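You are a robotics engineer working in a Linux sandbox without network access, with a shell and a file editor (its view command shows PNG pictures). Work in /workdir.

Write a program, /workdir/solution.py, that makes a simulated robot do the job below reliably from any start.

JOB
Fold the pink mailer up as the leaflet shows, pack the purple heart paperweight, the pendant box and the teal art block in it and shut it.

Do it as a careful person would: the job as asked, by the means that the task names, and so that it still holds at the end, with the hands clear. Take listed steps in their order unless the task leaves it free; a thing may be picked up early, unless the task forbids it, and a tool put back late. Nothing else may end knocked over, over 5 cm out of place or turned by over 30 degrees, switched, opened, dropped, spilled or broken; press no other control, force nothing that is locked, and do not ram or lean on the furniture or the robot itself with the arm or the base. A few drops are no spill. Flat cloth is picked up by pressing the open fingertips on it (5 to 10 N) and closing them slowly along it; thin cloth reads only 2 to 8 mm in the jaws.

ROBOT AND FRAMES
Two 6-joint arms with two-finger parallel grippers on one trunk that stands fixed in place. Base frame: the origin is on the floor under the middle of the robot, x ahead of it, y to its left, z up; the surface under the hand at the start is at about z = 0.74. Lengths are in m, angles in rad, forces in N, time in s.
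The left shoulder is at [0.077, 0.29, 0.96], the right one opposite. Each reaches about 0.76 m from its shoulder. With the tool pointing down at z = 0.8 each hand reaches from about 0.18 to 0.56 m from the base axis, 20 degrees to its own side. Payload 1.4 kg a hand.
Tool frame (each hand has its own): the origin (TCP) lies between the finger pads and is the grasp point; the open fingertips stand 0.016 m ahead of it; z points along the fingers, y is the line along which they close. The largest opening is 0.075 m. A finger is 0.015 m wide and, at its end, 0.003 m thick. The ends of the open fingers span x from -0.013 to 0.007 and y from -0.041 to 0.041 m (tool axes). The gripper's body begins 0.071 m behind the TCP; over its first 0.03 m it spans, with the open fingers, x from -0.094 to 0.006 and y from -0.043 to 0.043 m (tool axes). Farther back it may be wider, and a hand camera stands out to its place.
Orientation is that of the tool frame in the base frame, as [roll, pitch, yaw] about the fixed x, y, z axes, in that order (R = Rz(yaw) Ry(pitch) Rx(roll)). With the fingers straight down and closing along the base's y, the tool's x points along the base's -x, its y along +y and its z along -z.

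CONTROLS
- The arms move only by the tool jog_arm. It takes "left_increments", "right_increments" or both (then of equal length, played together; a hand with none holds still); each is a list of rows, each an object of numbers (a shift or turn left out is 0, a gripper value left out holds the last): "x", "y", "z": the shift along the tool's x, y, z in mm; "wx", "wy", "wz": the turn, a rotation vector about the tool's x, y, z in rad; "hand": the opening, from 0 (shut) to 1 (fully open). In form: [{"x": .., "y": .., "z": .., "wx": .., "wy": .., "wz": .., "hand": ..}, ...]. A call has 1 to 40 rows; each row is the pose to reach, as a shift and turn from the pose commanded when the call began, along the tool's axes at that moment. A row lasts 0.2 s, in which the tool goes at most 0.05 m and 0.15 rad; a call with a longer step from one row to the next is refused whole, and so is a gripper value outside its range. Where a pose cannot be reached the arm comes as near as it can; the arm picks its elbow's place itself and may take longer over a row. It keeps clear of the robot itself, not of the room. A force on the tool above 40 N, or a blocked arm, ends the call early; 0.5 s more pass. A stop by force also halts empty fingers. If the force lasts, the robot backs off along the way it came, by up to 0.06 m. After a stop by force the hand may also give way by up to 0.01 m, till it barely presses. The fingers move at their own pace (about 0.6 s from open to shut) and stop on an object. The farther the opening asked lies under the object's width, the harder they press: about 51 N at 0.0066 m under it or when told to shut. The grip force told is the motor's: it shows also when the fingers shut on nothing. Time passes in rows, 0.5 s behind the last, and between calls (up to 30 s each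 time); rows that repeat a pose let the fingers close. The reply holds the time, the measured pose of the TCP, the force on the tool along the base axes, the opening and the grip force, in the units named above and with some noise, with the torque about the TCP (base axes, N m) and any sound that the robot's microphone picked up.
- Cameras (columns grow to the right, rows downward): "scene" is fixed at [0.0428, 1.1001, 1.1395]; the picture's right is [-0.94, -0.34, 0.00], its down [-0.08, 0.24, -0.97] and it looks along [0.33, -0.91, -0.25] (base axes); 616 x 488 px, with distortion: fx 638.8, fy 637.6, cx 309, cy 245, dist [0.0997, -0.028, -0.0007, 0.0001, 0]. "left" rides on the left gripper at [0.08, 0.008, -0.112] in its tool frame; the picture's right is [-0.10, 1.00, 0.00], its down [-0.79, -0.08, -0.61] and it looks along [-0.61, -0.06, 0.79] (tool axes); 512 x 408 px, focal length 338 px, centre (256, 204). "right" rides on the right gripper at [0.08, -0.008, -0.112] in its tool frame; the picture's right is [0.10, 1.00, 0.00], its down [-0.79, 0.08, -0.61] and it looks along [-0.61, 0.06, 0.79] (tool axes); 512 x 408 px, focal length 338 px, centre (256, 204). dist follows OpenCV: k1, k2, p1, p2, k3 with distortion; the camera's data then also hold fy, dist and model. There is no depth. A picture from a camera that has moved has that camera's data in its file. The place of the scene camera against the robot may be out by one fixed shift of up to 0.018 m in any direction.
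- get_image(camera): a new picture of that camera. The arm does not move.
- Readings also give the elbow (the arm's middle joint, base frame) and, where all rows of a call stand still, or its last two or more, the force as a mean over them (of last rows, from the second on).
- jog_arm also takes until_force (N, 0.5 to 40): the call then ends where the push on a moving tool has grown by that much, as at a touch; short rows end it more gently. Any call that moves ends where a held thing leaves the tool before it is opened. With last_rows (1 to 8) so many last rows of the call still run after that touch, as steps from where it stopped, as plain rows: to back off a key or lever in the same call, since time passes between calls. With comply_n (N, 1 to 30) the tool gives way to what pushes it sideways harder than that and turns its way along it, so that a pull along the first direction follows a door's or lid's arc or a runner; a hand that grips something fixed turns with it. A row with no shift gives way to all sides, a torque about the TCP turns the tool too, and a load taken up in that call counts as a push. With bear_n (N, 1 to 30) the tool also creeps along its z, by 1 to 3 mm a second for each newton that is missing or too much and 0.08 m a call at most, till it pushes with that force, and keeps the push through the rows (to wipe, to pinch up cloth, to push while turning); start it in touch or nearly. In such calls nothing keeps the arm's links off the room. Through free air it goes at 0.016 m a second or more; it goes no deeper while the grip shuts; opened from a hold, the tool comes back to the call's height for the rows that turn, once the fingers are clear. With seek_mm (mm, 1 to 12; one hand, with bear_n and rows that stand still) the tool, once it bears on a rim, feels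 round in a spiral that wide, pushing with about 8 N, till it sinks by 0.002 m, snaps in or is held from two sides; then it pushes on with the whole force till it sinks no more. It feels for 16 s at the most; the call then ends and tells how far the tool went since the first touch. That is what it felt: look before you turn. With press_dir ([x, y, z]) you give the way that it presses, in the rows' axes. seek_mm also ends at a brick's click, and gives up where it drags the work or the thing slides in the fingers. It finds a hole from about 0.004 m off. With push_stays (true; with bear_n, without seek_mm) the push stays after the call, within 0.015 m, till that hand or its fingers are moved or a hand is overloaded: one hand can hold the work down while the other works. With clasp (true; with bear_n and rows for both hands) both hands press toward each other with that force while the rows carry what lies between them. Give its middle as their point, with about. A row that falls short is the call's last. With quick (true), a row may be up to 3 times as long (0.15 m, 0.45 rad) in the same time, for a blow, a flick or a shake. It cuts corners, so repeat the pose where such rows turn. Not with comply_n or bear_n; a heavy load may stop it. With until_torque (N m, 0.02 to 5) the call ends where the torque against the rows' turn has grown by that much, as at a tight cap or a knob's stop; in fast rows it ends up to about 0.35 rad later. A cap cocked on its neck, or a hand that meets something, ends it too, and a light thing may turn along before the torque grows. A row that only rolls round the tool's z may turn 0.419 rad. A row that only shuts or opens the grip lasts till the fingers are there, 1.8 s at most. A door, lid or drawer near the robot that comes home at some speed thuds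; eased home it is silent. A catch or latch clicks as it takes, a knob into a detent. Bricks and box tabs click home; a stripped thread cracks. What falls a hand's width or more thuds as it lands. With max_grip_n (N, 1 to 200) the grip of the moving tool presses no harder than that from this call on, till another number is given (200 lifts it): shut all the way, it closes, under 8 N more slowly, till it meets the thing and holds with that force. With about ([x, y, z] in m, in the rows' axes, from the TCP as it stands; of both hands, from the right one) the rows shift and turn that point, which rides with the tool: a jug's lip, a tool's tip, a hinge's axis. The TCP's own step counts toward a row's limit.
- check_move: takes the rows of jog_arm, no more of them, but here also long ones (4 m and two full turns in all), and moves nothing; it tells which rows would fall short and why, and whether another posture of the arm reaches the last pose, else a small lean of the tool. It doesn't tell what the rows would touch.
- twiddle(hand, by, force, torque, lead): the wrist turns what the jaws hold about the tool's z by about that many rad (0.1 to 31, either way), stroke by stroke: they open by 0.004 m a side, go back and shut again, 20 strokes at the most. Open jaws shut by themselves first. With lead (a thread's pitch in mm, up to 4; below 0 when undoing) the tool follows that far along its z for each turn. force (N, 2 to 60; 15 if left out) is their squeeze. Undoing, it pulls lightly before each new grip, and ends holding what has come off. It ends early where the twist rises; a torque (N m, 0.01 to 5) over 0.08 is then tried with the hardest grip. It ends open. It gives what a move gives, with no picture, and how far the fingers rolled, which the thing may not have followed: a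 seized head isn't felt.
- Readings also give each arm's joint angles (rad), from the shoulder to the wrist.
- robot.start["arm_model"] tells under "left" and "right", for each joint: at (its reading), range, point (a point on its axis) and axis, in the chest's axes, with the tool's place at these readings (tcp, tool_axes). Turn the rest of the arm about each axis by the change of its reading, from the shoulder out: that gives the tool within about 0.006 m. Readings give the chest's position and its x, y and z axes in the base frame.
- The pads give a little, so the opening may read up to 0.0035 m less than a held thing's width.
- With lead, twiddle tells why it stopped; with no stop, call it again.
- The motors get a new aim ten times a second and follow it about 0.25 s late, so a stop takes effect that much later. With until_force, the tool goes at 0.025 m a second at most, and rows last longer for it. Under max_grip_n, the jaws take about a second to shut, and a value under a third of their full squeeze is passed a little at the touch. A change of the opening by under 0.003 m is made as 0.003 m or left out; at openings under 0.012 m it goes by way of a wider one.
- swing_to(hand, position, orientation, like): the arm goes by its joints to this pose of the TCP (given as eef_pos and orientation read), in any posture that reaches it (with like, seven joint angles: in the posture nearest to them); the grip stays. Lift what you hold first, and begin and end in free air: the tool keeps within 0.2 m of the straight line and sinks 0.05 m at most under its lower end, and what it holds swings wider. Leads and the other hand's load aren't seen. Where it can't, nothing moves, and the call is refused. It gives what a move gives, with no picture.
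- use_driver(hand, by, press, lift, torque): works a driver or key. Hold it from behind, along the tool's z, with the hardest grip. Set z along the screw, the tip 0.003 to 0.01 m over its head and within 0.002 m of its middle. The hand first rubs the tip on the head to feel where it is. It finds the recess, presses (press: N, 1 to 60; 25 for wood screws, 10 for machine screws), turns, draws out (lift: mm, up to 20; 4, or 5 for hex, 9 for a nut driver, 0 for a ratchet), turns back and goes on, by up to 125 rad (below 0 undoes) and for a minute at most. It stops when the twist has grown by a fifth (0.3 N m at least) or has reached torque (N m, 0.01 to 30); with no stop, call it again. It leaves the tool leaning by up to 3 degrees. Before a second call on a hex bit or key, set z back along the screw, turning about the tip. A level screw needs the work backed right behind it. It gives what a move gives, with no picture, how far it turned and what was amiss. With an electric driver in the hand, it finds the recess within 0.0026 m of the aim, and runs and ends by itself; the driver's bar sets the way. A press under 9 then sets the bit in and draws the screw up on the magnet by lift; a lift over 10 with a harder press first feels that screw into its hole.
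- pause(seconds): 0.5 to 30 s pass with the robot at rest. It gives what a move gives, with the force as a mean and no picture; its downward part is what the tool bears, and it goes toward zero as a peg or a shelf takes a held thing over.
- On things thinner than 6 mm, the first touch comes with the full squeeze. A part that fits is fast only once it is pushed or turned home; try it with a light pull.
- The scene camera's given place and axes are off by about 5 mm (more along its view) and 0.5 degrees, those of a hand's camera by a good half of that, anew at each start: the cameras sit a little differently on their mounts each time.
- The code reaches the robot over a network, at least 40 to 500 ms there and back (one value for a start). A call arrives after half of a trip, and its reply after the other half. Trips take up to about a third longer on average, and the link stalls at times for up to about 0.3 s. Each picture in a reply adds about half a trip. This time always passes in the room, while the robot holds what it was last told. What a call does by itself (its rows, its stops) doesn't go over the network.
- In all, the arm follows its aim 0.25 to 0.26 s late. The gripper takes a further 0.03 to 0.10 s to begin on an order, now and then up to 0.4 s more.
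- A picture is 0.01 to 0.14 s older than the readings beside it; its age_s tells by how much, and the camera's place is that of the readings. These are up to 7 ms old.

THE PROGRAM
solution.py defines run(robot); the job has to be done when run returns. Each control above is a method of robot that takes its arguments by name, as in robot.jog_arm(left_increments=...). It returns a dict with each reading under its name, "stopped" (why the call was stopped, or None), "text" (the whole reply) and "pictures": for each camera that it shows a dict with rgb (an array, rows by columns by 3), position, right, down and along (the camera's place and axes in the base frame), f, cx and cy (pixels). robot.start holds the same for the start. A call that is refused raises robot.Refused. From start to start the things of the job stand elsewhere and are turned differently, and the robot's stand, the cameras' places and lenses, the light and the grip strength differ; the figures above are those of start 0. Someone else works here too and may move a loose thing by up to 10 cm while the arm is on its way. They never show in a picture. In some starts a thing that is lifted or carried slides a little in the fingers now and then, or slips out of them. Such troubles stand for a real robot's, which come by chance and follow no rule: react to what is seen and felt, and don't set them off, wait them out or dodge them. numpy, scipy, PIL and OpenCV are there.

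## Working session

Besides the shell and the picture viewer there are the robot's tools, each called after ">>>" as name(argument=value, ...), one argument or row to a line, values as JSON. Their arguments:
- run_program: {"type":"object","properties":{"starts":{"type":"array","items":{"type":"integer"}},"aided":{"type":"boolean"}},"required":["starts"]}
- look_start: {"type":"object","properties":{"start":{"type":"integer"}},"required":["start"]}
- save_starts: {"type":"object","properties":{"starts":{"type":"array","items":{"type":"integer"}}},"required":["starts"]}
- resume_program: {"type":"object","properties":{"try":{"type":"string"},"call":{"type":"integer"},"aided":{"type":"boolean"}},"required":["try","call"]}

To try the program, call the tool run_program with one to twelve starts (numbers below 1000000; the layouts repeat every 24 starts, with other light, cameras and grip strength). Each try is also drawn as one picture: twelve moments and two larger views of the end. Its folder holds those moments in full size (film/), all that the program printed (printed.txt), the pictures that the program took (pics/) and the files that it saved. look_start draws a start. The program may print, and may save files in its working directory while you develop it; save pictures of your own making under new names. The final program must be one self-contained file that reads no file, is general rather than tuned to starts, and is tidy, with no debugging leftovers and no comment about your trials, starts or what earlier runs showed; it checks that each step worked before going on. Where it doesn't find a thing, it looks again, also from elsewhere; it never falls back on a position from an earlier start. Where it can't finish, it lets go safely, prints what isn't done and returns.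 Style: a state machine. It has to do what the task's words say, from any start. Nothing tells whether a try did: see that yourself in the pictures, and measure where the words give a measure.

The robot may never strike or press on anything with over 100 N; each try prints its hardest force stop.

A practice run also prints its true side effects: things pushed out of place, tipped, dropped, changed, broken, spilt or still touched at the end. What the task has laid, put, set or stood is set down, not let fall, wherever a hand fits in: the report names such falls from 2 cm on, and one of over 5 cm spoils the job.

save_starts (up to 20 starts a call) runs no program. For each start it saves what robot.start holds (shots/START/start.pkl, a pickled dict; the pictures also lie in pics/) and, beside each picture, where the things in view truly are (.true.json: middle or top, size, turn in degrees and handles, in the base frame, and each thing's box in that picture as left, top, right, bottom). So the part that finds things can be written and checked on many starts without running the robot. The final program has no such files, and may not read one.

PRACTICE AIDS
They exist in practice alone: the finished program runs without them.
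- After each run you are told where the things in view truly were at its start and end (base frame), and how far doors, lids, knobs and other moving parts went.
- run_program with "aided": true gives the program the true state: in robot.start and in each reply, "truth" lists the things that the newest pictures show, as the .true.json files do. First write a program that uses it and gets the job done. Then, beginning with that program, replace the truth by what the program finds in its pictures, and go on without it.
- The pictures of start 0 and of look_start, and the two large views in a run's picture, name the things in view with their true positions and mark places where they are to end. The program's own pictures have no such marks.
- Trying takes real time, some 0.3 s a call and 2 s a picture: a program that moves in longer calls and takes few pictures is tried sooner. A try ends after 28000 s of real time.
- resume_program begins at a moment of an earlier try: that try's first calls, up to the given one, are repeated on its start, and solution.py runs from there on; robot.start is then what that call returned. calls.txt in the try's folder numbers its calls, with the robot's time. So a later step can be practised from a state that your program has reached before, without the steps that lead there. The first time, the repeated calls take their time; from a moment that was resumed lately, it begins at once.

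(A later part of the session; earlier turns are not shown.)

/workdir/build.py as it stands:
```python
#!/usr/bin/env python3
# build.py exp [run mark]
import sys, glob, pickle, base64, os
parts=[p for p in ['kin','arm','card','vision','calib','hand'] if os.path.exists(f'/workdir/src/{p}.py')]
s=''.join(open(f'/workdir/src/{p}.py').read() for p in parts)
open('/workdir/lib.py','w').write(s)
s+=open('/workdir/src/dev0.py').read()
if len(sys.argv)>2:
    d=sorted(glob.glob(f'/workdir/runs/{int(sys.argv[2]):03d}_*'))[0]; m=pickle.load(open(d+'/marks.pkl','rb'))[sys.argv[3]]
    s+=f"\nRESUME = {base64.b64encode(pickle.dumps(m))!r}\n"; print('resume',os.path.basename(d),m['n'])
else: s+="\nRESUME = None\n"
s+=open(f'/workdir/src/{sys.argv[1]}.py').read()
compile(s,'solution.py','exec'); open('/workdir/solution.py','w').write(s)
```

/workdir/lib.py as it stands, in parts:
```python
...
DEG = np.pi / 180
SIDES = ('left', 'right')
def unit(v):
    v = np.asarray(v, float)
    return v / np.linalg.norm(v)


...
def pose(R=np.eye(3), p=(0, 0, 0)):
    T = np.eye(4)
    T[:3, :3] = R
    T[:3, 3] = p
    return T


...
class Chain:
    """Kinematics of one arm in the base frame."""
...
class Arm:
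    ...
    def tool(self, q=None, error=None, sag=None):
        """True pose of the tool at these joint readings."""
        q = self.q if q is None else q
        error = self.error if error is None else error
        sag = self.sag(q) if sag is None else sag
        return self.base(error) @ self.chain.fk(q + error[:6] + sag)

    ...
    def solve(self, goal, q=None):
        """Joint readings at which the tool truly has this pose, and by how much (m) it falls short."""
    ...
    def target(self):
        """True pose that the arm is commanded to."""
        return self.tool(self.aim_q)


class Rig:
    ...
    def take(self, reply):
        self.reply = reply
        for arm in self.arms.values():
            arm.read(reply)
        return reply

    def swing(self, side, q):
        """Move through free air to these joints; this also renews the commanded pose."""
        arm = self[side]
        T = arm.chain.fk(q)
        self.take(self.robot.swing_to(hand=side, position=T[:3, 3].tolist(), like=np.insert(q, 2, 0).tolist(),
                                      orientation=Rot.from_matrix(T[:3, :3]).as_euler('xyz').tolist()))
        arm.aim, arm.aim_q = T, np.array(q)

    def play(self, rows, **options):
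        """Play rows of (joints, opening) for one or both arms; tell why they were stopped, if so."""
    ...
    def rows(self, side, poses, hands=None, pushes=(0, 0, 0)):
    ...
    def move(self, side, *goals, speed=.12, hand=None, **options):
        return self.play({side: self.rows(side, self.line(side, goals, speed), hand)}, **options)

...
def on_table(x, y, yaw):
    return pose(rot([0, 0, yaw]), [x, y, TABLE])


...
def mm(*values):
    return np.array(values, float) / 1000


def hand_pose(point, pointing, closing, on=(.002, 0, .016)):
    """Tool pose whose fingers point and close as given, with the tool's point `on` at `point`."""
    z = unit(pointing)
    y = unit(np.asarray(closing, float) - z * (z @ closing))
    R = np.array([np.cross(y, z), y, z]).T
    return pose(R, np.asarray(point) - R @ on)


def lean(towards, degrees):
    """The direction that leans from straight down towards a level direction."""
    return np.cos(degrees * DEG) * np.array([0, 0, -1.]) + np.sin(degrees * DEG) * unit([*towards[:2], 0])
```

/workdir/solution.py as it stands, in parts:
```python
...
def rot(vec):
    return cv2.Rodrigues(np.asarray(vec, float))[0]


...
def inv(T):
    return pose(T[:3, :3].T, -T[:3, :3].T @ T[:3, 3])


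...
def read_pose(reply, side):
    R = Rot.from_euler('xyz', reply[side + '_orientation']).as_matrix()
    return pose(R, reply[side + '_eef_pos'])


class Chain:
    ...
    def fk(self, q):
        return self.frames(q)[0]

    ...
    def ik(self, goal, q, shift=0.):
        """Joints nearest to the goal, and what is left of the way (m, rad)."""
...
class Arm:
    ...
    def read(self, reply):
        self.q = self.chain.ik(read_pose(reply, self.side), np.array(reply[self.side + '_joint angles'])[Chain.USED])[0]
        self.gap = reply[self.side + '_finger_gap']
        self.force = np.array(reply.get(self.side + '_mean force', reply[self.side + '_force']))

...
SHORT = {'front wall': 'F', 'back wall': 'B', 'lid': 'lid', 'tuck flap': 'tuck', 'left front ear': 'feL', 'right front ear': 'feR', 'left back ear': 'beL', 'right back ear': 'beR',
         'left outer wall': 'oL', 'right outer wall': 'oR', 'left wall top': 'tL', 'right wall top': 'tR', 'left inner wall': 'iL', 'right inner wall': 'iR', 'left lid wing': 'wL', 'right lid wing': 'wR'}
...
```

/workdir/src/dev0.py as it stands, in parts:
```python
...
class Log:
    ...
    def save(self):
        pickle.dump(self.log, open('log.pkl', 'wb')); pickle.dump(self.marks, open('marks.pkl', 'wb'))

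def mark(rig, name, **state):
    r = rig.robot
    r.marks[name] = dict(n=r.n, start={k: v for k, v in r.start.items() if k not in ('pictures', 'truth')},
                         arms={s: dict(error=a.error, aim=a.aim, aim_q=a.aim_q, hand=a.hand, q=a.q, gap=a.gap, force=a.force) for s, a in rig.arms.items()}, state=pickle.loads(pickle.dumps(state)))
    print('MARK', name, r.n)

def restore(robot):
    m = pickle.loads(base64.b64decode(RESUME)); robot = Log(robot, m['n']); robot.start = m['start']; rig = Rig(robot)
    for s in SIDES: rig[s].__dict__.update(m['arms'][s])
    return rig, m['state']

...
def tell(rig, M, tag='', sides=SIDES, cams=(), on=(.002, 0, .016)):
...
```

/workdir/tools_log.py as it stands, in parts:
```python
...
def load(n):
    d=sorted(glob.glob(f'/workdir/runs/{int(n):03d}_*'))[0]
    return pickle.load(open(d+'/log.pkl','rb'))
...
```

```bash
cd /workdir && cat src/vision.py src/calib.py src/dev0.py src/e1.py
```

```text
class View:
    """A picture of a hand camera, with the joint readings at which it was taken."""

    def __init__(self, picture, arm):
        self.arm, self.gap = arm, arm.gap
        self.f, self.centre = picture['f'], np.array([picture['cx'], picture['cy']])
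        axes = Rot.from_matrix(np.array([picture['right'], picture['down'], picture['along']]).T).as_matrix()
        self.q = arm.chain.ik(pose(axes, picture['position']) @ inv(MOUNT[arm.side]), arm.q)[0]
        self.sag = arm.sag(self.q)
        self.rgb = cv2.GaussianBlur(picture['rgb'].astype('f4'), (0, 0), .7)
        logs = np.log(cv2.GaussianBlur(self.rgb, (0, 0), .7) + 3)
        self.red, self.yellow = logs[..., 0] - logs[..., 1], logs[..., 1] - logs[..., 2]
        self.bright = self.rgb.max(2)
        self.pink = (self.red > .17) & (self.red < .7) & (self.yellow > -.13) & (self.yellow < .1 + .2 * self.red) & (self.bright > 45)
        self.blue = (self.red < -.04) & (self.red > -.33) & (self.yellow < .05) & (self.yellow > -.25) & (self.bright > 45)

    def camera(self, error=None):
        return self.arm.tool(self.q, error, self.sag) @ self.arm.mount(error)

    def pixels(self, points):
        """Pixels of points in the camera's frame."""
        return points[..., :2] / np.maximum(points[..., 2:], 1e-3) * self.f + self.centre

    def project(self, points):
        return self.pixels(apply(inv(self.camera()), points))

    def on_plane(self, pixels, z):
        """Where the rays of these pixels meet the level plane at height z."""
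        C = self.camera()
        pixels = np.asarray(pixels, float)
        rays = np.concatenate([(pixels - self.centre) / self.f, np.ones(pixels.shape[:-1] + (1,))], -1) @ C[:3, :3].T
        return C[:3, 3] + rays * ((z - C[2, 3]) / np.minimum(rays[..., 2:], -1e-3))


def sample(image, pixels, outside=0.):
    return map_coordinates(image, [pixels[..., 1], pixels[..., 0]], order=1, cval=outside, output=float)


def find_blank(view):
    """Rough place (x, y, yaw) of the flat blank on the table, and how well it matches."""
    cell, half = .005, 56
    xs, ys = np.arange(-.1, 1., cell), np.arange(-.6, .6, cell)
    grid = np.stack([*np.meshgrid(xs, ys), np.full((len(ys), len(xs)), TABLE)], -1)
    local = apply(inv(view.camera()), grid)
    evidence = sample(view.pink.astype('f4') - view.blue, view.pixels(local)) * (local[..., 2] > .05)
    best = (-np.inf, None)
    for yaw in np.arange(0, 360, 4) * DEG:
        shape = np.zeros((2 * half + 1,) * 2, 'u1')
        for panel in PANELS.values():
            corners = panel[3] @ rot([0, 0, yaw])[:2, :2].T / cell + half
            cv2.fillPoly(shape, [np.round(corners).astype('i4')], 1)
        kernel = 2. * shape - cv2.dilate(shape, np.ones((11, 11)))
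        score = cv2.filter2D(evidence.astype('f4'), -1, kernel.astype('f4'), borderType=cv2.BORDER_CONSTANT) / shape.sum()
        row, col = np.unravel_index(score.argmax(), score.shape)
        if score[row, col] > best[0]:
            best = score[row, col], np.array([xs[col], ys[row], yaw])
    return best[1], best[0]


def rim_edges(view, T, reach):
    """Where the picture turns from pink to table, across the rim of the blank at T in the camera's frame."""
    at = view.pixels(apply(T, RIM))
    along = view.pixels(apply(T, RIM + np.cross([0, 0, .001], RIM_NORMAL))) - at
    across = np.c_[along[:, 1], -along[:, 0]] / (np.linalg.norm(along, axis=1)[:, None] + 1e-9)
    across *= np.sign(((view.pixels(apply(T, RIM + .001 * RIM_NORMAL)) - at) * across).sum(1))[:, None]
    steps = np.arange(-reach - 3, reach + 3.1, .5)
    probes = at[:, None] + steps[:, None] * across[:, None]
    redness = sample(view.rgb[..., 0] - view.rgb[..., 2], probes)
    framed = (sample(view.pink.astype('f4'), probes[:, :-12]) > .5) & (sample(view.blue.astype('f4'), probes[:, 12:]) > .5)
    drop = (redness[:, 4:-8] - redness[:, 8:-4]) * framed
    steps = steps[6:-6]
    k = np.clip(np.argmax(drop * np.exp(-.5 * (steps / reach) ** 2), 1), 1, len(steps) - 2)
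    a, b, c = (drop[np.arange(len(k)), k + d] for d in (-1, 0, 1))
    good = (a > 0) & (c > 0) & (b >= a) & (b >= c) & (b > 8)
    offset = steps[k] + .25 * (a - c) / np.minimum(a - 2 * b + c, -1e-6)
    return RIM[good], (at + offset[:, None] * across)[good], across[good]


def nudge(x):
    return pose(rot(x[:3]), x[3:6])


def fit_blank(view, mailer):
    """Pose of the flat blank in the camera's frame and the weights of that measurement, or None."""
    T = inv(view.camera()) @ mailer
    for reach in (36, 28, 20, 12, 6, 3, 3):
        points, found, across = rim_edges(view, T, reach)
        if len(points) < 45:
            return None

        def gaps(x):
            return ((view.pixels(apply(nudge(x) @ T, points)) - found) * across).sum(1)

        fit = least_squares(lambda x: np.r_[gaps(x), x[:3] * reach * 3, x[3:] * reach * 100], np.zeros(6),
                            loss='cauchy', f_scale=max(.5, reach / 6), max_nfev=12)
        T = nudge(fit.x) @ T
    rest = gaps(np.zeros(6))
    if np.median(np.abs(rest)) > .5:
        return None
    J = np.array([(gaps(d) - rest) / 1e-5 for d in np.eye(6) * 1e-5]).T
    spread = np.linalg.inv(J.T @ J / len(J) * 12 + np.eye(6)) * .3 ** 2 + np.diag([.001 ** 2] * 3 + [.0002 ** 2] * 3)
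    return T, np.linalg.cholesky(np.linalg.inv(spread)).T


def apex(gap, sign):
    """The end of one finger as its camera sees it, in the tool's frame."""
    return np.array([.0045, sign * (gap / 2 + .0013), .016])


def find_apexes(views):
    """Pixels of both fingers' ends, from pictures taken at one opening."""
    view = views[0]
    image = np.percentile([v.bright for v in views], 70, axis=0).astype('f4')
    to_camera = inv(MOUNT[view.arm.side])
    found = []
    for sign in (1, -1):
        tip, root = view.pixels(apply(to_camera, apex(view.gap, sign) + [[0, 0, 0], [0, sign * .001, -.015]]))
        ahead = unit(tip - root)
        steps = np.arange(-26, 26, .25)
        grid = tip + np.stack(np.meshgrid(steps, steps), -1)
        patch = sample(image, grid)
        dark = patch < (np.percentile(patch, 5) + np.percentile(patch, 65)) / 2
        _, labels, stats, _ = cv2.connectedComponentsWithStats(dark.astype('u1'))
        finger = grid[labels == 1 + stats[1:, cv2.CC_STAT_AREA].argmax()]
        lead = finger @ ahead
        end = finger[lead > lead.max() - 3].mean(0)
        found.append(end + ahead * (np.percentile(lead[lead > lead.max() - 3], 92) - end @ ahead))
    return np.array(found)


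def viewing_pose(side, place, target, heading):
    """Tool pose that puts the camera at place, looking at target, with the picture's down towards heading."""
    along = unit(np.asarray(target) - place)
    down = np.array([np.cos(heading), np.sin(heading), 0])
    down = unit(down - along * (down @ along))
    return pose(np.array([np.cross(down, along), down, along]).T, place) @ inv(MOUNT[side])


def park_pose(side):
    return pose(DOWN, [.26, .36 if side == 'left' else -.36, .98])


def adjust(rig, sightings, place, apexes=()):
    """Fit both arms' errors and the blank's place to all sightings of it; return that place."""
    def misfit(x):
        errors = dict(zip(SIDES, x[3:].reshape(2, -1) * Arm.SPREAD))
        mailer = on_table(*(place + x[:3] * .01))
        parts = [x[3:]]
        for view, T, weights in sightings:
            E = inv(view.camera(errors[view.arm.side])) @ mailer @ inv(T)
            e = weights @ np.r_[cv2.Rodrigues(E[:3, :3])[0].ravel(), E[:3, 3]]
            parts.append(e / (1 + e @ e / 30) ** .25)
        for view, pixels in apexes:
            tips = apply(inv(view.arm.mount(errors[view.arm.side])), [apex(view.gap, 1), apex(view.gap, -1)])
            e = (view.pixels(tips) - pixels).ravel() / .4
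            parts.append(e / (1 + e @ e / 100) ** .25)
        return np.concatenate(parts)

    x = np.concatenate([np.zeros(3)] + [rig[side].error / Arm.SPREAD for side in SIDES])
    fit = least_squares(misfit, x, max_nfev=8)
    for side, error in zip(SIDES, fit.x[3:].reshape(2, -1)):
        rig[side].error = error * Arm.SPREAD
    print('adjust', len(sightings), round(fit.cost, 1))
    return place + fit.x[:3] * .01


def survey(rig):
    """Find the blank and calibrate both arms on it."""
    for side in SIDES:
        rig.swing(side, rig[side].solve(park_pose(side))[0])
    sightings, apexes, place = [], [], None
    for side, g in zip(SIDES, (1, -1)):
        arm = rig[side]
        rig.swing(side, arm.solve(pose(DOWN, [.3, g * .04, 1.]))[0])
        view = rig.look(side)
        rough, score = find_blank(view)
        print(side, 'rough', rough, score)
        place = rough if place is None else place
        seen = fit_blank(view, on_table(*rough))
        if seen:
            sightings.append((view, *seen))
            place = adjust(rig, sightings, place, apexes)
        middle = apply(on_table(*place), [0, .03, 0])
        for dx, dy, z, heading in ((-.18, .0, .26, 0), (-.2, .16, .28, -.6), (-.05, .2, .27, -1.5), (-.1, .1, .36, -1.),
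                                   (-.16, -.1, .3, .5), (-.06, -.12, .3, 1.3), (-.12, .05, .3, 1.), (.0, .1, .3, -1.7),
                                   (-.24, .05, .22, .0), (-.1, .0, .34, -.2)):
            T = viewing_pose(side, middle + [dx, g * dy, z], middle + [.04, 0, 0], g * heading)
            q, short = arm.solve(T, arm.chain.at)
            T = arm.tool(q)
            if short > .03 or T[2, 3] < TABLE + .08:
                continue
            try:
                rig.swing(side, np.clip(q, arm.chain.range[:, 0] + .03, arm.chain.range[:, 1] - .03))
            except rig.robot.Refused:
                continue
            view = rig.look(side)
            seen = fit_blank(view, on_table(*place))
            if seen:
                sightings.append((view, *seen))
        views = [view for view, _, _ in sightings if view.arm is arm]
        apexes.append((views[0], find_apexes(views)))
        place = adjust(rig, sightings, place, apexes)
        rig.swing(side, arm.solve(park_pose(side), arm.chain.at)[0])
    return place, sightings


import pickle, base64
np.set_printoptions(precision=1, suppress=True, linewidth=200)
SHORT = {'front wall': 'F', 'back wall': 'B', 'lid': 'lid', 'tuck flap': 'tuck', 'left front ear': 'feL', 'right front ear': 'feR', 'left back ear': 'beL', 'right back ear': 'beR',
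         'left outer wall': 'oL', 'right outer wall': 'oR', 'left wall top': 'tL', 'right wall top': 'tR', 'left inner wall': 'iL', 'right inner wall': 'iR', 'left lid wing': 'wL', 'right lid wing': 'wR'}
class Log:
    def __init__(self, robot, base=0):
        self.r = robot; self.start = robot.start; self.Refused = robot.Refused; self.log = [('start', {}, robot.start)]; self.n = base; self.last = robot.start; self.marks = {}
    def __getattr__(self, name):
        def call(**k):
            self.n += 1
            r = getattr(self.r, name)(**k); self.log.append((name, k, r)); self.last = r; r['n'] = self.n
            for line in r['text'].split('\n'):
                if 'sound' in line or 'heard' in line: print('   SOUND', self.n, line)
            if r['stopped']: print('   STOP', self.n, r['stopped'])
            return r
        return call
    def save(self):
        pickle.dump(self.log, open('log.pkl', 'wb')); pickle.dump(self.marks, open('marks.pkl', 'wb'))

def mark(rig, name, **state):
    r = rig.robot
    r.marks[name] = dict(n=r.n, start={k: v for k, v in r.start.items() if k not in ('pictures', 'truth')},
                         arms={s: dict(error=a.error, aim=a.aim, aim_q=a.aim_q, hand=a.hand, q=a.q, gap=a.gap, force=a.force) for s, a in rig.arms.items()}, state=pickle.loads(pickle.dumps(state)))
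    print('MARK', name, r.n)

def restore(robot):
    m = pickle.loads(base64.b64decode(RESUME)); robot = Log(robot, m['n']); robot.start = m['start']; rig = Rig(robot)
    for s in SIDES: rig[s].__dict__.update(m['arms'][s])
    return rig, m['state']

def truth(rig):
    T = {t['name']: t for t in rig.robot.last.get('truth', [])}
    a = ' '.join(f"{SHORT[n[12:]]}={t['now']:.0f}" for n, t in sorted(T.items()) if 'now' in t and abs(t['now']) > .6)
    m = T.get('pink mailer')
    return a + (f" M={[round(v * 1000) for v in m['centre']]},{m['yaw']:.0f},t{m['tilt']:.0f}" if m else '')

def tell(rig, M, tag='', sides=SIDES, cams=(), on=(.002, 0, .016)):
    for c in cams:
        rig.robot.get_image(camera=c); rig.robot.log[-1][1]['tag'] = tag
    s = ''
    for side in sides:
        a = rig[side]; T = inv(M) @ a.tool(); C = inv(M) @ a.target()
        s += f" {side[0]}:{apply(T, on) * 1e3} d{(apply(T, [0, 0, .016]) - apply(C, [0, 0, .016])) * 1e3} P{M[:3, :3].T @ a.felt()} g{a.gap * 1e3:.1f}"
    print(rig.robot.n, tag, s, truth(rig))
def run(robot):
    rig, st = restore(robot); place = st['place']
    M = on_table(*place)
    try:
        gap = .02; on = (.002, gap / 2 + .002, .016)
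        G = lambda x, z, tilt=45, y=-78: M @ hand_pose(mm(x, y, z), lean([1, 0], tilt), [-1, 0, 0], on=on)
        A = lambda a, r, tilt=45: G(-85 - r * np.cos(a * DEG), 1.5 + r * np.sin(a * DEG), tilt)
        def arc(a0, a1, r):
            aa = np.linspace(a0, a1, int(abs(a1 - a0) / 6) + 2)[1:]
            rig.play({'left': rig.rows('left', [A(a, r) for a in aa])})
        rig.move('left', G(-142, 40), G(-142, 6)); rig.move('left', G(-142, 0), G(-128, 0), speed=.02); tell(rig, M, 'under', ['left'], on=on)
        rig.move('left', G(-122, 8), A(20, 38), speed=.02); tell(rig, M, 'under', ['left'], ['left', 'scene'], on=on)
        a0 = 20
        for a in (55, 85, 110, 135, 160):
            arc(a0, a, 38); tell(rig, M, f'a{a}', ['left'], ['left', 'scene'], on=on)
            a0 = a - 42; arc(a, a0, 38); tell(rig, M, f'rest', ['left'], on=on)
            if a == 110: mark(rig, 'ear', place=place)
        rig.robot.pause(seconds=20); tell(rig, M, 'wait', [], ['left'])
    finally:
        rig.robot.save()
```

View /workdir/start0/pics/000_scene.png

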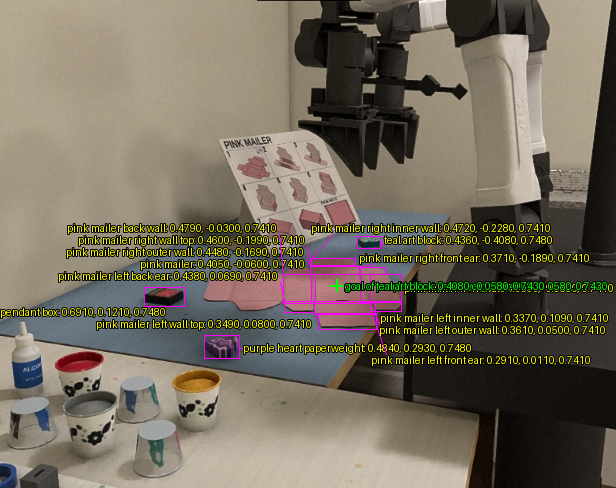

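```bash
cd /workdir && ls runs tmp | head -120; cat shots/4/pics/*right*.true.json | head -150
```

```text
runs:
003_start4
004_start3
005_start8
006_start3
007_start4
008_start4
009_start4
010_start4
011_start4

tmp:
D4.pkl
D5.pkl
a.png
armfit.py
armfit2.py
armfit3.py
ba.pkl
ba.py
carve.py
carve2.py
col.py
fit4.pkl
flat.py
m1.png
m2.png
mosaic.npy
rect.py
stiff.py
t2.py
tips.py
{"time_s": 0.0, "things": [{"name": "pink mailer", "centre": [0.383, -0.062, 0.741], "size": [0.176, 0.103, 0.003], "yaw": -97.0, "tilt": 0, "foot_top_z": [0.74, 0.743], "box": [300, 0, 512, 127]}, {"name": "purple heart paperweight", "centre": [0.485, 0.204, 0.748], "size": [0.055, 0.05, 0.016], "yaw": 97.0, "tilt": 0, "foot_top_z": [0.74, 0.756]}, {"name": "pink mailer inside", "top": [0.387, -0.062, 0.743], "size": [0.132, 0.076], "yaw": -97.0}, {"name": "pendant box", "centre": [0.628, 0.203, 0.748], "size": [0.045, 0.055, 0.016], "yaw": -27.0, "tilt": 0, "foot_top_z": [0.74, 0.756], "box": [496, 234, 512, 257]}, {"name": "teal art block", "centre": [0.348, -0.322, 0.748], "size": [0.045, 0.045, 0.016], "yaw": -87.0, "tilt": 0, "foot_top_z": [0.74, 0.756], "box": [71, 0, 143, 42]}, {"name": "pink mailer right wall top", "centre": [0.364, -0.21, 0.741], "moves": "turns", "axis": [-0.99, 0.13, 0.0], "pivot": [0.364, -0.207, 0.741], "now": -0.0, "shut_open": [90.0, 0.0], "box": [235, 0, 257, 90]}, {"name": "pink mailer right inner wall", "centre": [0.36, -0.241, 0.741], "handles": [[0.357, -0.262, 0.741]], "moves": "turns", "axis": [-0.99, 0.13, 0.0], "pivot": [0.363, -0.213, 0.741], "now": -0.0, "shut_open": [90.0, 0.0], "box": [172, 0, 248, 89]}, {"name": "pink mailer right outer wall", "centre": [0.368, -0.178, 0.741], "moves": "turns", "axis": [-0.99, 0.13, 0.0], "pivot": [0.372, -0.149, 0.741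], "now": -0.0, "shut_open": [90.0, 0.0], "box": [240, 0, 329, 102]}, {"name": "gold paste cup", "centre": [0.31, 0.49, 0.768], "size": [0.055, 0.055, 0.057], "yaw": -40.0, "tilt": 0, "foot_top_z": [0.74, 0.797]}, {"name": "pink mailer right back ear", "centre": [0.448, -0.178, 0.741], "handles": [[0.442, -0.195, 0.741]], "moves": "turns", "axis": [-0.99, 0.13, 0.0], "pivot": [0.453, -0.156, 0.741], "now": 0.0, "shut_open": [90.0, 0.0], "box": [249, 98, 302, 150]}, {"name": "pink mailer right front ear", "centre": [0.291, -0.158, 0.741], "handles": [[0.292, -0.175, 0.741]], "moves": "turns", "axis": [-0.99, 0.13, 0.0], "pivot": [0.291, -0.135, 0.741], "now": -0.0, "shut_open": [90.0, 0.0]}, {"name": "small riser cup", "centre": [0.31, 0.575, 0.76], "size": [0.052, 0.052, 0.04], "yaw": -90.0, "tilt": 0, "foot_top_z": [0.74, 0.78]}, {"name": "small riser cup", "centre": [0.393, 0.49, 0.76], "size": [0.052, 0.052, 0.04], "yaw": -20.0, "tilt": 0, "foot_top_z": [0.74, 0.78]}, {"name": "pink mailer right lid wing", "centre": [0.529, -0.179, 0.741], "handles": [[0.536, -0.2, 0.741]], "moves": "turns", "axis": [-0.99, 0.13, 0.0], "pivot": [0.529, -0.158, 0.741], "now": 0.0, "shut_open": [90.0, 0.0], "box": [241, 154, 295, 215]}, {"name": "pink mailer back wall", "centre": [0.463, -0.072, 0.741], "moves": "turns", "axis": [-0.13, -0.99, 0.0], "pivot": [0.434, -0.068, 0.741], "now": -0.0, "shut_open": [90.0, 0.0], "box": [288, 102, 455, 171]}, {"name": "silver paste cup", "centre": [0.393, 0.575, 0.768], "size": [0.055, 0.055, 0.057], "yaw": 10.0, "tilt": 0, "foot_top_z": [0.74, 0.797]}]}
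```

```bash
cd /workdir && cat > tmp/r.py <<'E'
import pickle, numpy as np
from lib import *
s=pickle.load(open('shots/4/start.pkl','rb'))
for side in SIDES:
    c=Chain(s,side); print(np.round(c.range/DEG)); print(np.round(c.point,3)); print(np.round(c.axis,2)); print(np.round(c.at/DEG))
E
./py tmp/r.py; ls runs/00[3-6]*/pics | head -40; cat tools_log.py tools_mont.py show.py; cat tmp/rect.py | head -40
```

```text
[[-148.  173.]
 [ -88.  118.]
 [   2.  175.]
 [ -88.   88.]
 [   2.  178.]
 [-118.  118.]]
[[0.06  0.3   0.919]
 [0.077 0.31  0.96 ]
 [0.096 0.322 1.223]
 [0.311 0.454 1.227]
 [0.345 0.475 1.153]
 [0.312 0.454 1.117]]
[[ 0.    0.   -1.  ]
 [-0.52  0.85  0.  ]
 [-0.52  0.85  0.  ]
 [-0.52  0.85  0.  ]
 [ 0.85  0.52  0.  ]
 [ 0.   -0.01  1.  ]]
[-31.   5.  98.  77.  90. -31.]
[[-148.  173.]
 [ -88.  118.]
 [   2.  175.]
 [ -88.   88.]
 [   2.  178.]
 [-118.  118.]]
[[ 0.06  -0.3    0.919]
 [ 0.079 -0.296  0.96 ]
 [ 0.168 -0.276  1.208]
 [ 0.414 -0.221  1.192]
 [ 0.452 -0.213  1.118]
 [ 0.414 -0.221  1.083]]
[[ 0.    0.    1.  ]
 [-0.22  0.98  0.  ]
 [-0.22  0.98  0.  ]
 [-0.22  0.98  0.  ]
 [-0.98 -0.22  0.  ]
 [-0.01  0.01 -1.  ]]
[13. 20. 87. 73. 90. 12.]
runs/003_start4/pics:
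000_left.json
000_left.png
000_right.json
000_right.png
000_scene.json
000_scene.png
008_left.json
008_left.png
010_right.json
010_right.png
011_scene.json
011_scene.png

runs/004_start3/pics:
000_left.json
000_left.png
000_right.json
000_right.png
000_scene.json
000_scene.png
004_left.json
004_left.png
005_scene.json
005_scene.png
007_left.json
007_left.png
009_left.json
009_left.png
011_left.json
011_left.png
014_left.json
014_left.png
016_left.json
016_left.png
018_left.json
018_left.png
019_scene.json
019_scene.png
021_left.json
import pickle, glob, numpy as np, cv2, sys
from tools_mont import mont
def load(n):
    d=sorted(glob.glob(f'/workdir/runs/{int(n):03d}_*'))[0]
    return pickle.load(open(d+'/log.pkl','rb'))
def pics(log,cams=('left','right','scene')):
    return [(i,c,p,r) for i,(n,k,r) in enumerate(log) if isinstance(r,dict) for c,p in r.get('pictures',{}).items() if c in cams]
def bgr(p): return np.ascontiguousarray(p['rgb'][...,::-1])
import sys, cv2, numpy as np
def mont(files, cols, out, scale=1.0, labels=None):
    ims=[cv2.imread(f) if isinstance(f,str) else f for f in files]
    ims=[cv2.resize(i,None,fx=scale,fy=scale,interpolation=cv2.INTER_AREA if scale<1 else cv2.INTER_CUBIC) for i in ims]
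    h=max(i.shape[0] for i in ims); w=max(i.shape[1] for i in ims)
    rows=(len(ims)+cols-1)//cols
    M=np.zeros((rows*h,cols*w,3),np.uint8)
    for k,i in enumerate(ims):
        M[k//cols*h:k//cols*h+i.shape[0],k%cols*w:k%cols*w+i.shape[1]]=i
        if labels: cv2.putText(M,str(labels[k]),(k%cols*w+4,k//cols*h+16),0,0.5,(0,255,255),1,cv2.LINE_AA)
    cv2.imwrite(out,M)
# show.py run cam[,cam] [first last step] [scale cols]
from tools_log import *
L=load(sys.argv[1]); cams=sys.argv[2].split(','); a=[float(x) for x in sys.argv[3:]]+[0,9999,1,.75,4][len(sys.argv)-3:]
P=[p for p in pics(L,cams) if a[0]<=p[3].get('n',0)<=a[1] and p[0]>0][::int(a[2])]
mont([bgr(p[2]) for p in P],int(a[4]),'tmp/m1.png',a[3],[f"{p[3].get('n')} {L[p[0]][1].get('tag','')}" for p in P]); print(len(P))
from tools_log import *
exec(open('src/kin.py').read())
def cam_pose(p): 
    return pose(Rot.from_matrix(np.array([p['right'],p['down'],p['along']]).T).as_matrix(),p['position'])
def rectify(p,C,M,res=2.0,z=0.0015):
    xs=np.arange(-230,230,1/res); ys=np.arange(280,-130,-1/res)
    X,Y=np.meshgrid(xs,ys); P=np.stack([X/1e3,Y/1e3,0*X+z],-1).reshape(-1,3)
    Q=apply(inv(C)@M,P); u=(Q[:,0]/Q[:,2]*p['f']+p['cx']).reshape(X.shape).astype('f4'); v=(Q[:,1]/Q[:,2]*p['f']+p['cy']).reshape(X.shape).astype('f4')
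    return cv2.remap(bgr(p),u,v,cv2.INTER_CUBIC)
if __name__=='__main__':
    L=load(4); M=pose(rot([0,0,-92.2*DEG]),[.361,.044,.7415])
    P={p[0]:p for p in pics(L,('left','right'))}
    mont([rectify(P[i][2],cam_pose(P[i][2]),M) for i in (30,17,79,83)],2,'tmp/m1.png',1,[30,17,79,83])
    print({k:v for k,v in P[30][2].items() if k!='rgb'})
    for i in (30,17,79,83):
        T=inv(read_pose(P[i][3],P[i][1]))@cam_pose(P[i][2]); print(np.round(T[:3].T,4).tolist())
```

View /workdir/tmp/a.png

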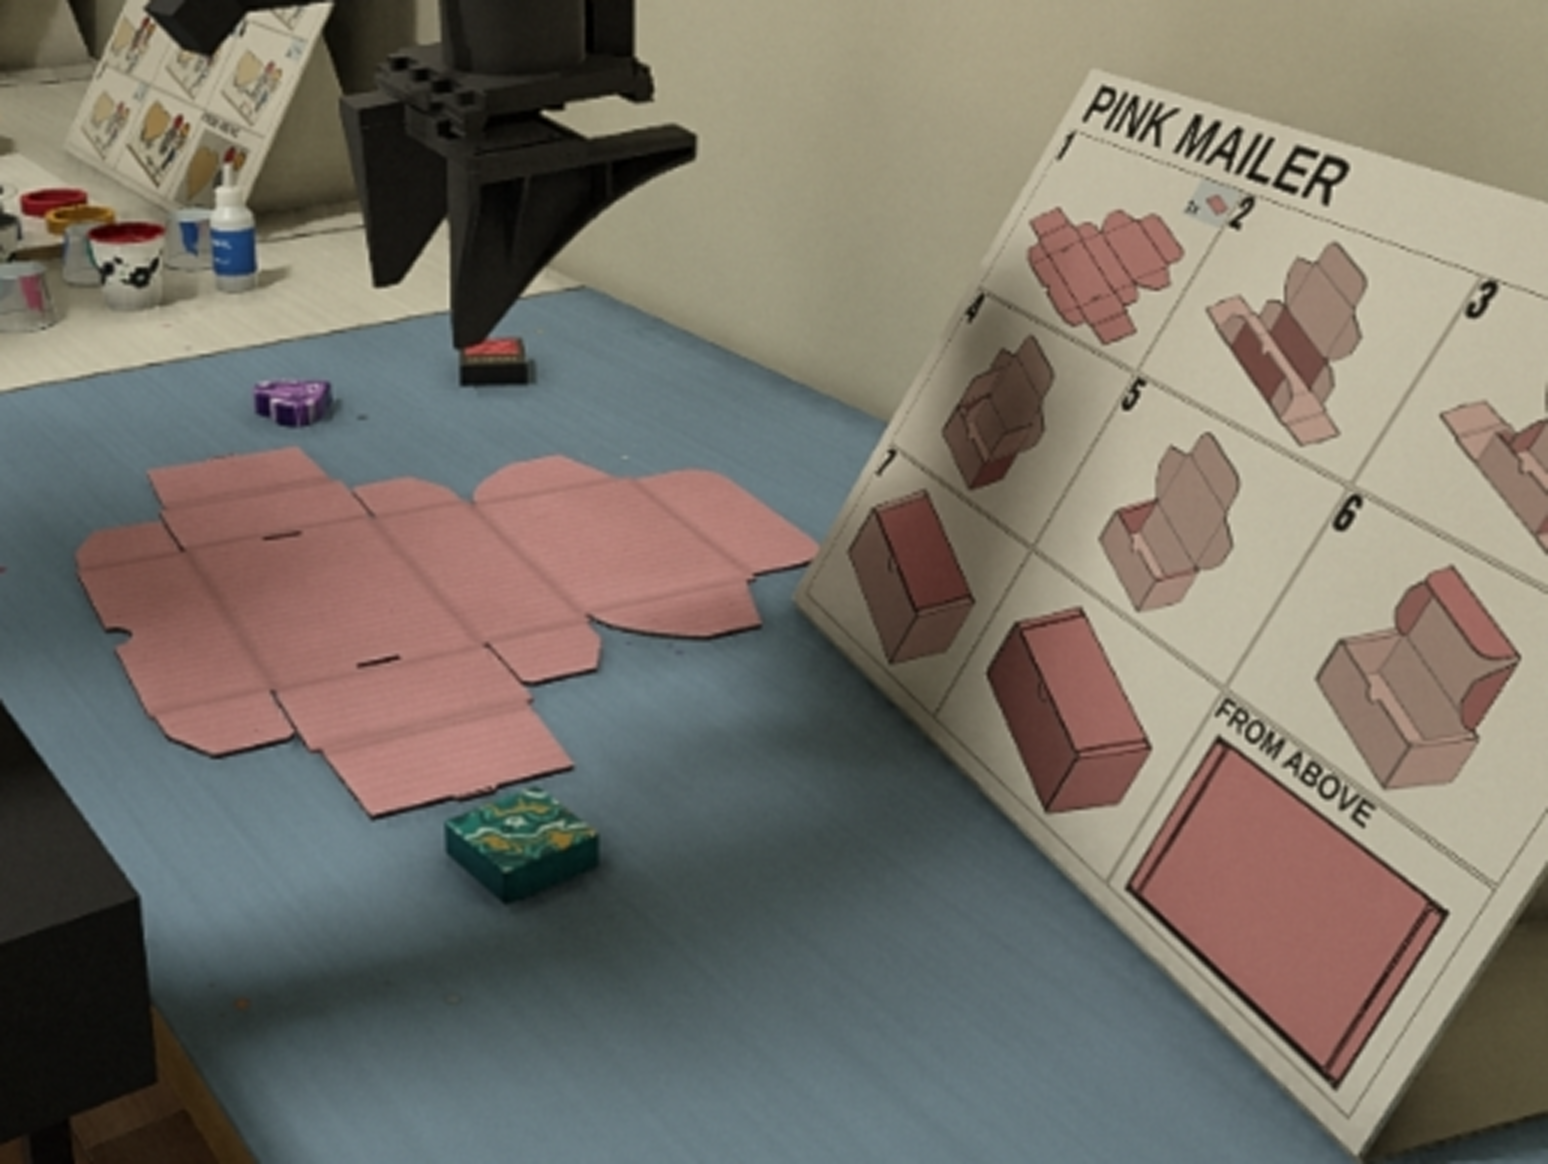

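```bash
cd /workdir
cat > src/e2.py <<'E'
def pry_test(rig, M, side, edge, inward, r, tilt, P, top, step=4, Fp=.5, hold=0, gap=.02, flip=False):
    inward = unit(inward); up = np.array([0, 0, 1.])
    best = None
    for s in (1, -1):
        on = (.002, s * gap / 2, .016)
        T = M @ hand_pose(edge, lean(inward, tilt), -s * inward, on=on)
        q, short = rig[side].solve(T, rig[side].chain.at)
        c = short + .001 * abs(q[5])
        if best is None or c < best[0]: best = c, s, on
    _, s, on = best
    G = lambda p: M @ hand_pose(p, lean(inward, tilt), -s * inward, on=on)
    z0 = .003 * np.sin(tilt * DEG)
    e = np.array([edge[0], edge[1], z0])
    rig.move(side, rig[side].target() @ pose(p=[0, 0, -.03]))
    rig.swing(side, rig[side].solve(G(e - .012 * inward + .05 * up), rig[side].chain.at)[0])
    rig.move(side, G(e - .012 * inward + .006 * up), hand=gap / .075)
    R = M[:3, :3]
    poses = [G(e - .012 * inward + z * up) for z in (.003, .001, 0)] + [G(e - d * inward) for d in (.008, .004, 0, 0, 0, 0)]
    pushes = [R @ (-1.5 * up)] * 6 + [R @ (-1.5 * up + P * k * inward) for k in (.5, 1, 1)]
    rig.play({side: rig.rows(side, poses, pushes=pushes)}); tell(rig, M, 'touch', [side], [side], on=on)
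    aa = np.arange(step, top + .1, step) * DEG
    poses = [G(e + r * inward * (1 - np.cos(a)) + r * np.sin(a) * up) for a in aa]
    pushes = [R @ (P * (inward * np.cos(a) - up * np.sin(a)) + Fp * min(1, a / .4) * (inward * np.sin(a) + up * np.cos(a))) for a in aa]
    rig.play({side: rig.rows(side, poses, pushes=pushes)}); tell(rig, M, f'up t{tilt} P{P} top{top}', [side], [side], on=on)
    for k in range(hold):
        rig.take(rig.robot.pause(seconds=3)); tell(rig, M, 'wait', [side], on=on)
    T = rig[side].tool(); rig.move(side, pose(p=R @ (-.02 * inward + .005 * up)) @ T); tell(rig, M, 'rest', [], on=on)


def run(robot):
    rig, st = restore(robot); place = st['place']
    M = on_table(*place)
    try:
        H = lambda z: M @ hand_pose(mm(25, 5, z), lean([-1, 0], 25), [1, 0, 0])
        rig.swing('right', rig['right'].solve(H(50))[0])
        rig.move('right', H(10), hand=0); rig.play({'right': rig.rows('right', [H(6), H(3), H(3), H(3)], pushes=[[0, 0, -f] for f in (0, 5, 10, 15)])})
        tell(rig, M, 'hold', ['right']); mark(rig, 'hold', place=place)
        pry_test(rig, M, 'left', mm(-131, -76, 0), [1, 0, 0], .046, 20, 3, 16, hold=2)
        pry_test(rig, M, 'left', mm(-131, 76, 0), [1, 0, 0], .046, 20, 3, 56, step=8)
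        pry_test(rig, M, 'left', mm(-50, -110, 0), [0, 1, 0], .058, 15, 6, 56, step=8, Fp=1.5)
        pry_test(rig, M, 'left', mm(-210.5, -28, 0), [1, 0, 0], .110, 20, 2, 40, step=4, Fp=.5)
    finally:
        rig.robot.save()
E
./py build.py e2 7 cal
```

```text
resume 007_start4 38
```

>>> resume_program(
  try="007_start4",
  call=38,
  aided=true,
)

```text
start 4: the program crashed; ended at 45 s after 1 calls; force stops 0; side effects: none; picture: runs/012_start4/film.png
truly, at the start (base frame, m): pink mailer middle [0.383, -0.062, 0.741], turned -97.0 degrees; purple heart paperweight middle [0.485, 0.204, 0.748], turned 97.0 degrees; pink mailer inside top [0.387, -0.062, 0.743], turned -97.0 degrees; pendant box middle [0.628, 0.203, 0.748], turned -27.0 degrees; teal art block middle [0.348, -0.322, 0.748], turned -87.0 degrees; pink mailer right wall top middle [0.364, -0.21, 0.741], turned to -0.0 degrees (shut 90.0, open 0.0); pink mailer right inner wall middle [0.36, -0.241, 0.741], turned to -0.0 degrees (shut 90.0, open 0.0); pink mailer right outer wall middle [0.368, -0.178, 0.741], turned to -0.0 degrees (shut 90.0, open 0.0); gold paste cup middle [0.31, 0.49, 0.768], turned -40.0 degrees; pink mailer right back ear middle [0.448, -0.178, 0.741], turned to 0.0 degrees (shut 90.0, open 0.0); pink mailer right front ear middle [0.291, -0.158, 0.741], turned to -0.0 degrees (shut 90.0, open 0.0); small riser cup middle [0.31, 0.575, 0.76], turned -90.0 degrees; small riser cup middle [0.393, 0.49, 0.76], turned -20.0 degrees; pink mailer right lid wing middle [0.529, -0.179, 0.741], turned to 0.0 degrees (shut 90.0, open 0.0); pink mailer back wall middle [0.463, -0.072, 0.741], turned to -0.0 degrees (shut 90.0, open 0.0); silver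 paste cup middle [0.393, 0.575, 0.768], turned 10.0 degrees
truly, at the end (base frame, m): pink mailer middle [0.383, -0.062, 0.741], turned -97.0 degrees; pink mailer inside top [0.387, -0.062, 0.743], turned -97.0 degrees; pendant box middle [0.628, 0.203, 0.748], turned -27.0 degrees; teal art block middle [0.348, -0.322, 0.748], turned -87.0 degrees; pink mailer right outer wall middle [0.368, -0.178, 0.741], turned to -0.0 degrees (shut 90.0, open 0.0); pink mailer front wall middle [0.303, -0.051, 0.741], turned to 0.0 degrees (shut 90.0, open 0.0); pink mailer right front ear middle [0.291, -0.158, 0.741], turned to -0.0 degrees (shut 90.0, open 0.0); pink mailer back wall middle [0.463, -0.072, 0.741], turned to -0.0 degrees (shut 90.0, open 0.0); pink mailer right wall top middle [0.364, -0.21, 0.741], turned to -0.0 degrees (shut 90.0, open 0.0); pink mailer right back ear middle [0.448, -0.178, 0.741], turned to 0.0 degrees (shut 90.0, open 0.0); pink mailer right inner wall middle [0.36, -0.241, 0.741], turned to -0.0 degrees (shut 90.0, open 0.0); pink mailer left outer wall middle [0.398, 0.055, 0.741], turned to -0.0 degrees (shut 90.0, open 0.0); pink mailer right lid wing middle [0.529, -0.179, 0.741], turned to 0.0 degrees (shut 90.0, open 0.0); pink mailer lid middle [0.541, -0.082, 0.741], turned to -0.0 degrees (shut 90.0, open 0.0); pink mailer left front ear middle [0.318, 0.055, 0.741], turned to -0.0 degrees (shut 90.0, open 0.0); pink mailer left back ear middle [0.475, 0.035, 0.741], turned to 0.0 degrees (shut 90.0, open 0.0)
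truly, parts that move: pink mailer right wall top turns from 90 (shut) to 0 (open) degrees: -0 at the start, -0 to -0 on the way, -0 at the end; pink mailer right inner wall turns from 90 (shut) to 0 (open) degrees: -0 at the start, -0 to -0 on the way, -0 at the end; pink mailer right outer wall turns from 90 (shut) to 0 (open) degrees: -0 at the start, -0 to -0 on the way, -0 at the end; pink mailer right back ear turns from 90 (shut) to 0 (open) degrees: 0 at the start, 0 to 0 on the way, 0 at the end; pink mailer right front ear turns from 90 (shut) to 0 (open) degrees: -0 at the start, -0 to -0 on the way, -0 at the end; pink mailer right lid wing turns from 90 (shut) to 0 (open) degrees: 0 at the start, 0 to 0 on the way, 0 at the end; pink mailer back wall turns from 90 (shut) to 0 (open) degrees: -0 at the start, -0 to -0 on the way, -0 at the end; pink mailer left inner wall turns from 90 (shut) to 0 (open) degrees: -0 at the start, -0 to -0 on the way, -0 at the end
Traceback (most recent call last):
  File "solution.py", line 647, in run
    rig.move('right', H(10), hand=0); rig.play({'right': rig.rows('right', [H(6), H(3), H(3), H(3)], pushes=[[0, 0, -f] for f in (0, 5, 10, 15)])})
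    ~~~~~~~~^^^^^^^^^^^^^^^^^^^^^^^^
  File "solution.py", line 265, in move
    return self.play({side: self.rows(side, self.line(side, goals, speed), hand)}, **options)
                            ~~~~~~~~~^^^^^^^^^^^^^^^^^^^^^^^^^^^^^^^^^^^^^^^^^^^
  File "solution.py", line 248, in rows
    raise Failure(f'the {side} hand cannot reach {np.round(T[:3, 3], 3)} (short by {short:.3f})')
<run_path>.Failure: the right hand cannot reach [ 0.4 -0.1  0.8] (short by 0.016)
```

```bash
cd /workdir && cat > mock.py <<'E'
# kinematic dry run of solution.py: catches reach errors. usage: ./py mock.py [start]
import sys, pickle, base64, runpy, numpy as np, os
os.chdir('/workdir/tmp')
G=runpy.run_path('/workdir/solution.py'); globals().update({k:G[k] for k in ('Chain','pose','rot','Rot','SIDES','read_pose','DEG')})
class Refused(Exception): pass
class Mock:
    Refused=Refused
    def __init__(s):
        m=pickle.loads(base64.b64decode(G['RESUME'])); s.start=m['start']
        s.ch={a:Chain(s.start,a) for a in SIDES}; s.q={a:m['arms'][a]['aim_q'].copy() for a in SIDES}; s.hand={a:m['arms'][a]['hand'] for a in SIDES}
        s.T={a:s.ch[a].fk(s.q[a]) for a in SIDES}; s.rows=0
    def reply(s):
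        r=dict(text='',stopped=None,pictures={},clock=s.rows*.2)
        for a in SIDES:
            T=s.T[a]; r[a+'_eef_pos']=T[:3,3]; r[a+'_orientation']=Rot.from_matrix(T[:3,:3]).as_euler('xyz'); r[a+'_joint angles']=np.insert(s.q[a],2,0)
            r[a+'_finger_gap']=s.hand[a]*.075; r[a+'_force']=[0,0,0]
        return r
    def jog_arm(s,left_increments=None,right_increments=None,**k):
        for a,rows in (('left',left_increments),('right',right_increments)):
            if not rows: continue
            T0=s.T[a]; s.rows+=len(rows)
            for w in rows:
                T=T0@pose(rot([w['wx'],w['wy'],w['wz']]),np.array([w['x'],w['y'],w['z']])/1e3)
                d=np.linalg.inv(s.T[a])@T; ang=np.linalg.norm(Rot.from_matrix(d[:3,:3]).as_rotvec())
                if np.linalg.norm(d[:3,3])>.05 or ang>.15: print('!!! LONG ROW',a,np.round(d[:3,3],3),round(ang,2))
                q,e1,e2=s.ch[a].ik(T,s.q[a])
                if e1>.001 or e2>.01: print('!!! SHORT',a,round(e1,4),round(e2,3),np.round(q/DEG))
                if np.abs(q-s.q[a]).max()>.4: print('!!! JUMP',a,np.round((q-s.q[a])/DEG))
                s.q[a]=q; s.T[a]=T; s.hand[a]=w['hand']
        return s.reply()
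    def swing_to(s,hand,position,orientation,like):
        s.q[hand]=np.array(like)[Chain.USED]; s.T[hand]=s.ch[hand].fk(s.q[hand]); return s.reply()
    def pause(s,seconds): return s.reply()
    def get_image(s,camera): return dict(text='',stopped=None,pictures={})
G['run'](Mock())
E
sed -i 's/lean(\[-1, 0\], 25), \[1, 0, 0\])/lean([-1, 0], 25), [-1, 0, 0])/' src/e2.py; ./py build.py e2 7 cal; ./py mock.py
```

```text
resume 007_start4 38
41 hold  r:[ 42.2   4.5 -13.8] d[0. 0. 0.] P[-0. -0. -0.] g0.0 
MARK hold 41
46 touch  l:[-124.   -74.     2.6] d[-0.  0.  0.] P[ 0. -0. -0.] g20.0 
48 up t20 P3 top16  l:[-121.3  -74.    16.2] d[-0. -0.  0.] P[0. 0. 0.] g20.0 
49 wait  l:[-121.3  -74.    16.2] d[-0. -0.  0.] P[0. 0. 0.] g20.0 
50 wait  l:[-121.3  -74.    16.2] d[-0. -0.  0.] P[0. 0. 0.] g20.0 
51 rest  
56 touch  l:[-123.3   76.5    1.7] d[0. 0. 0.] P[ 0. -0. -0.] g20.0 
58 up t20 P3 top56  l:[-106.5   76.3   37.9] d[-0. -0. -0.] P[-0.  0.  0.] g20.0 
59 rest  
64 touch  l:[-44.8 -91.9   5.5] d[-0. -0.  0.] P[-0.  0. -0.] g20.0 
66 up t15 P6 top56  l:[-46.6 -73.9  49.1] d[-0. -0. -0.] P[ 0. -0.  0.] g20.0 
67 rest  
72 touch  l:[-206.3  -27.5    1.3] d[-0.  0.  0.] P[ 0. -0. -0.] g20.0 
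74 up t20 P2 top40  l:[-180.5  -27.4   72.4] d[-0. -0. -0.] P[-0.  0.  0.] g20.0 
75 rest  
```

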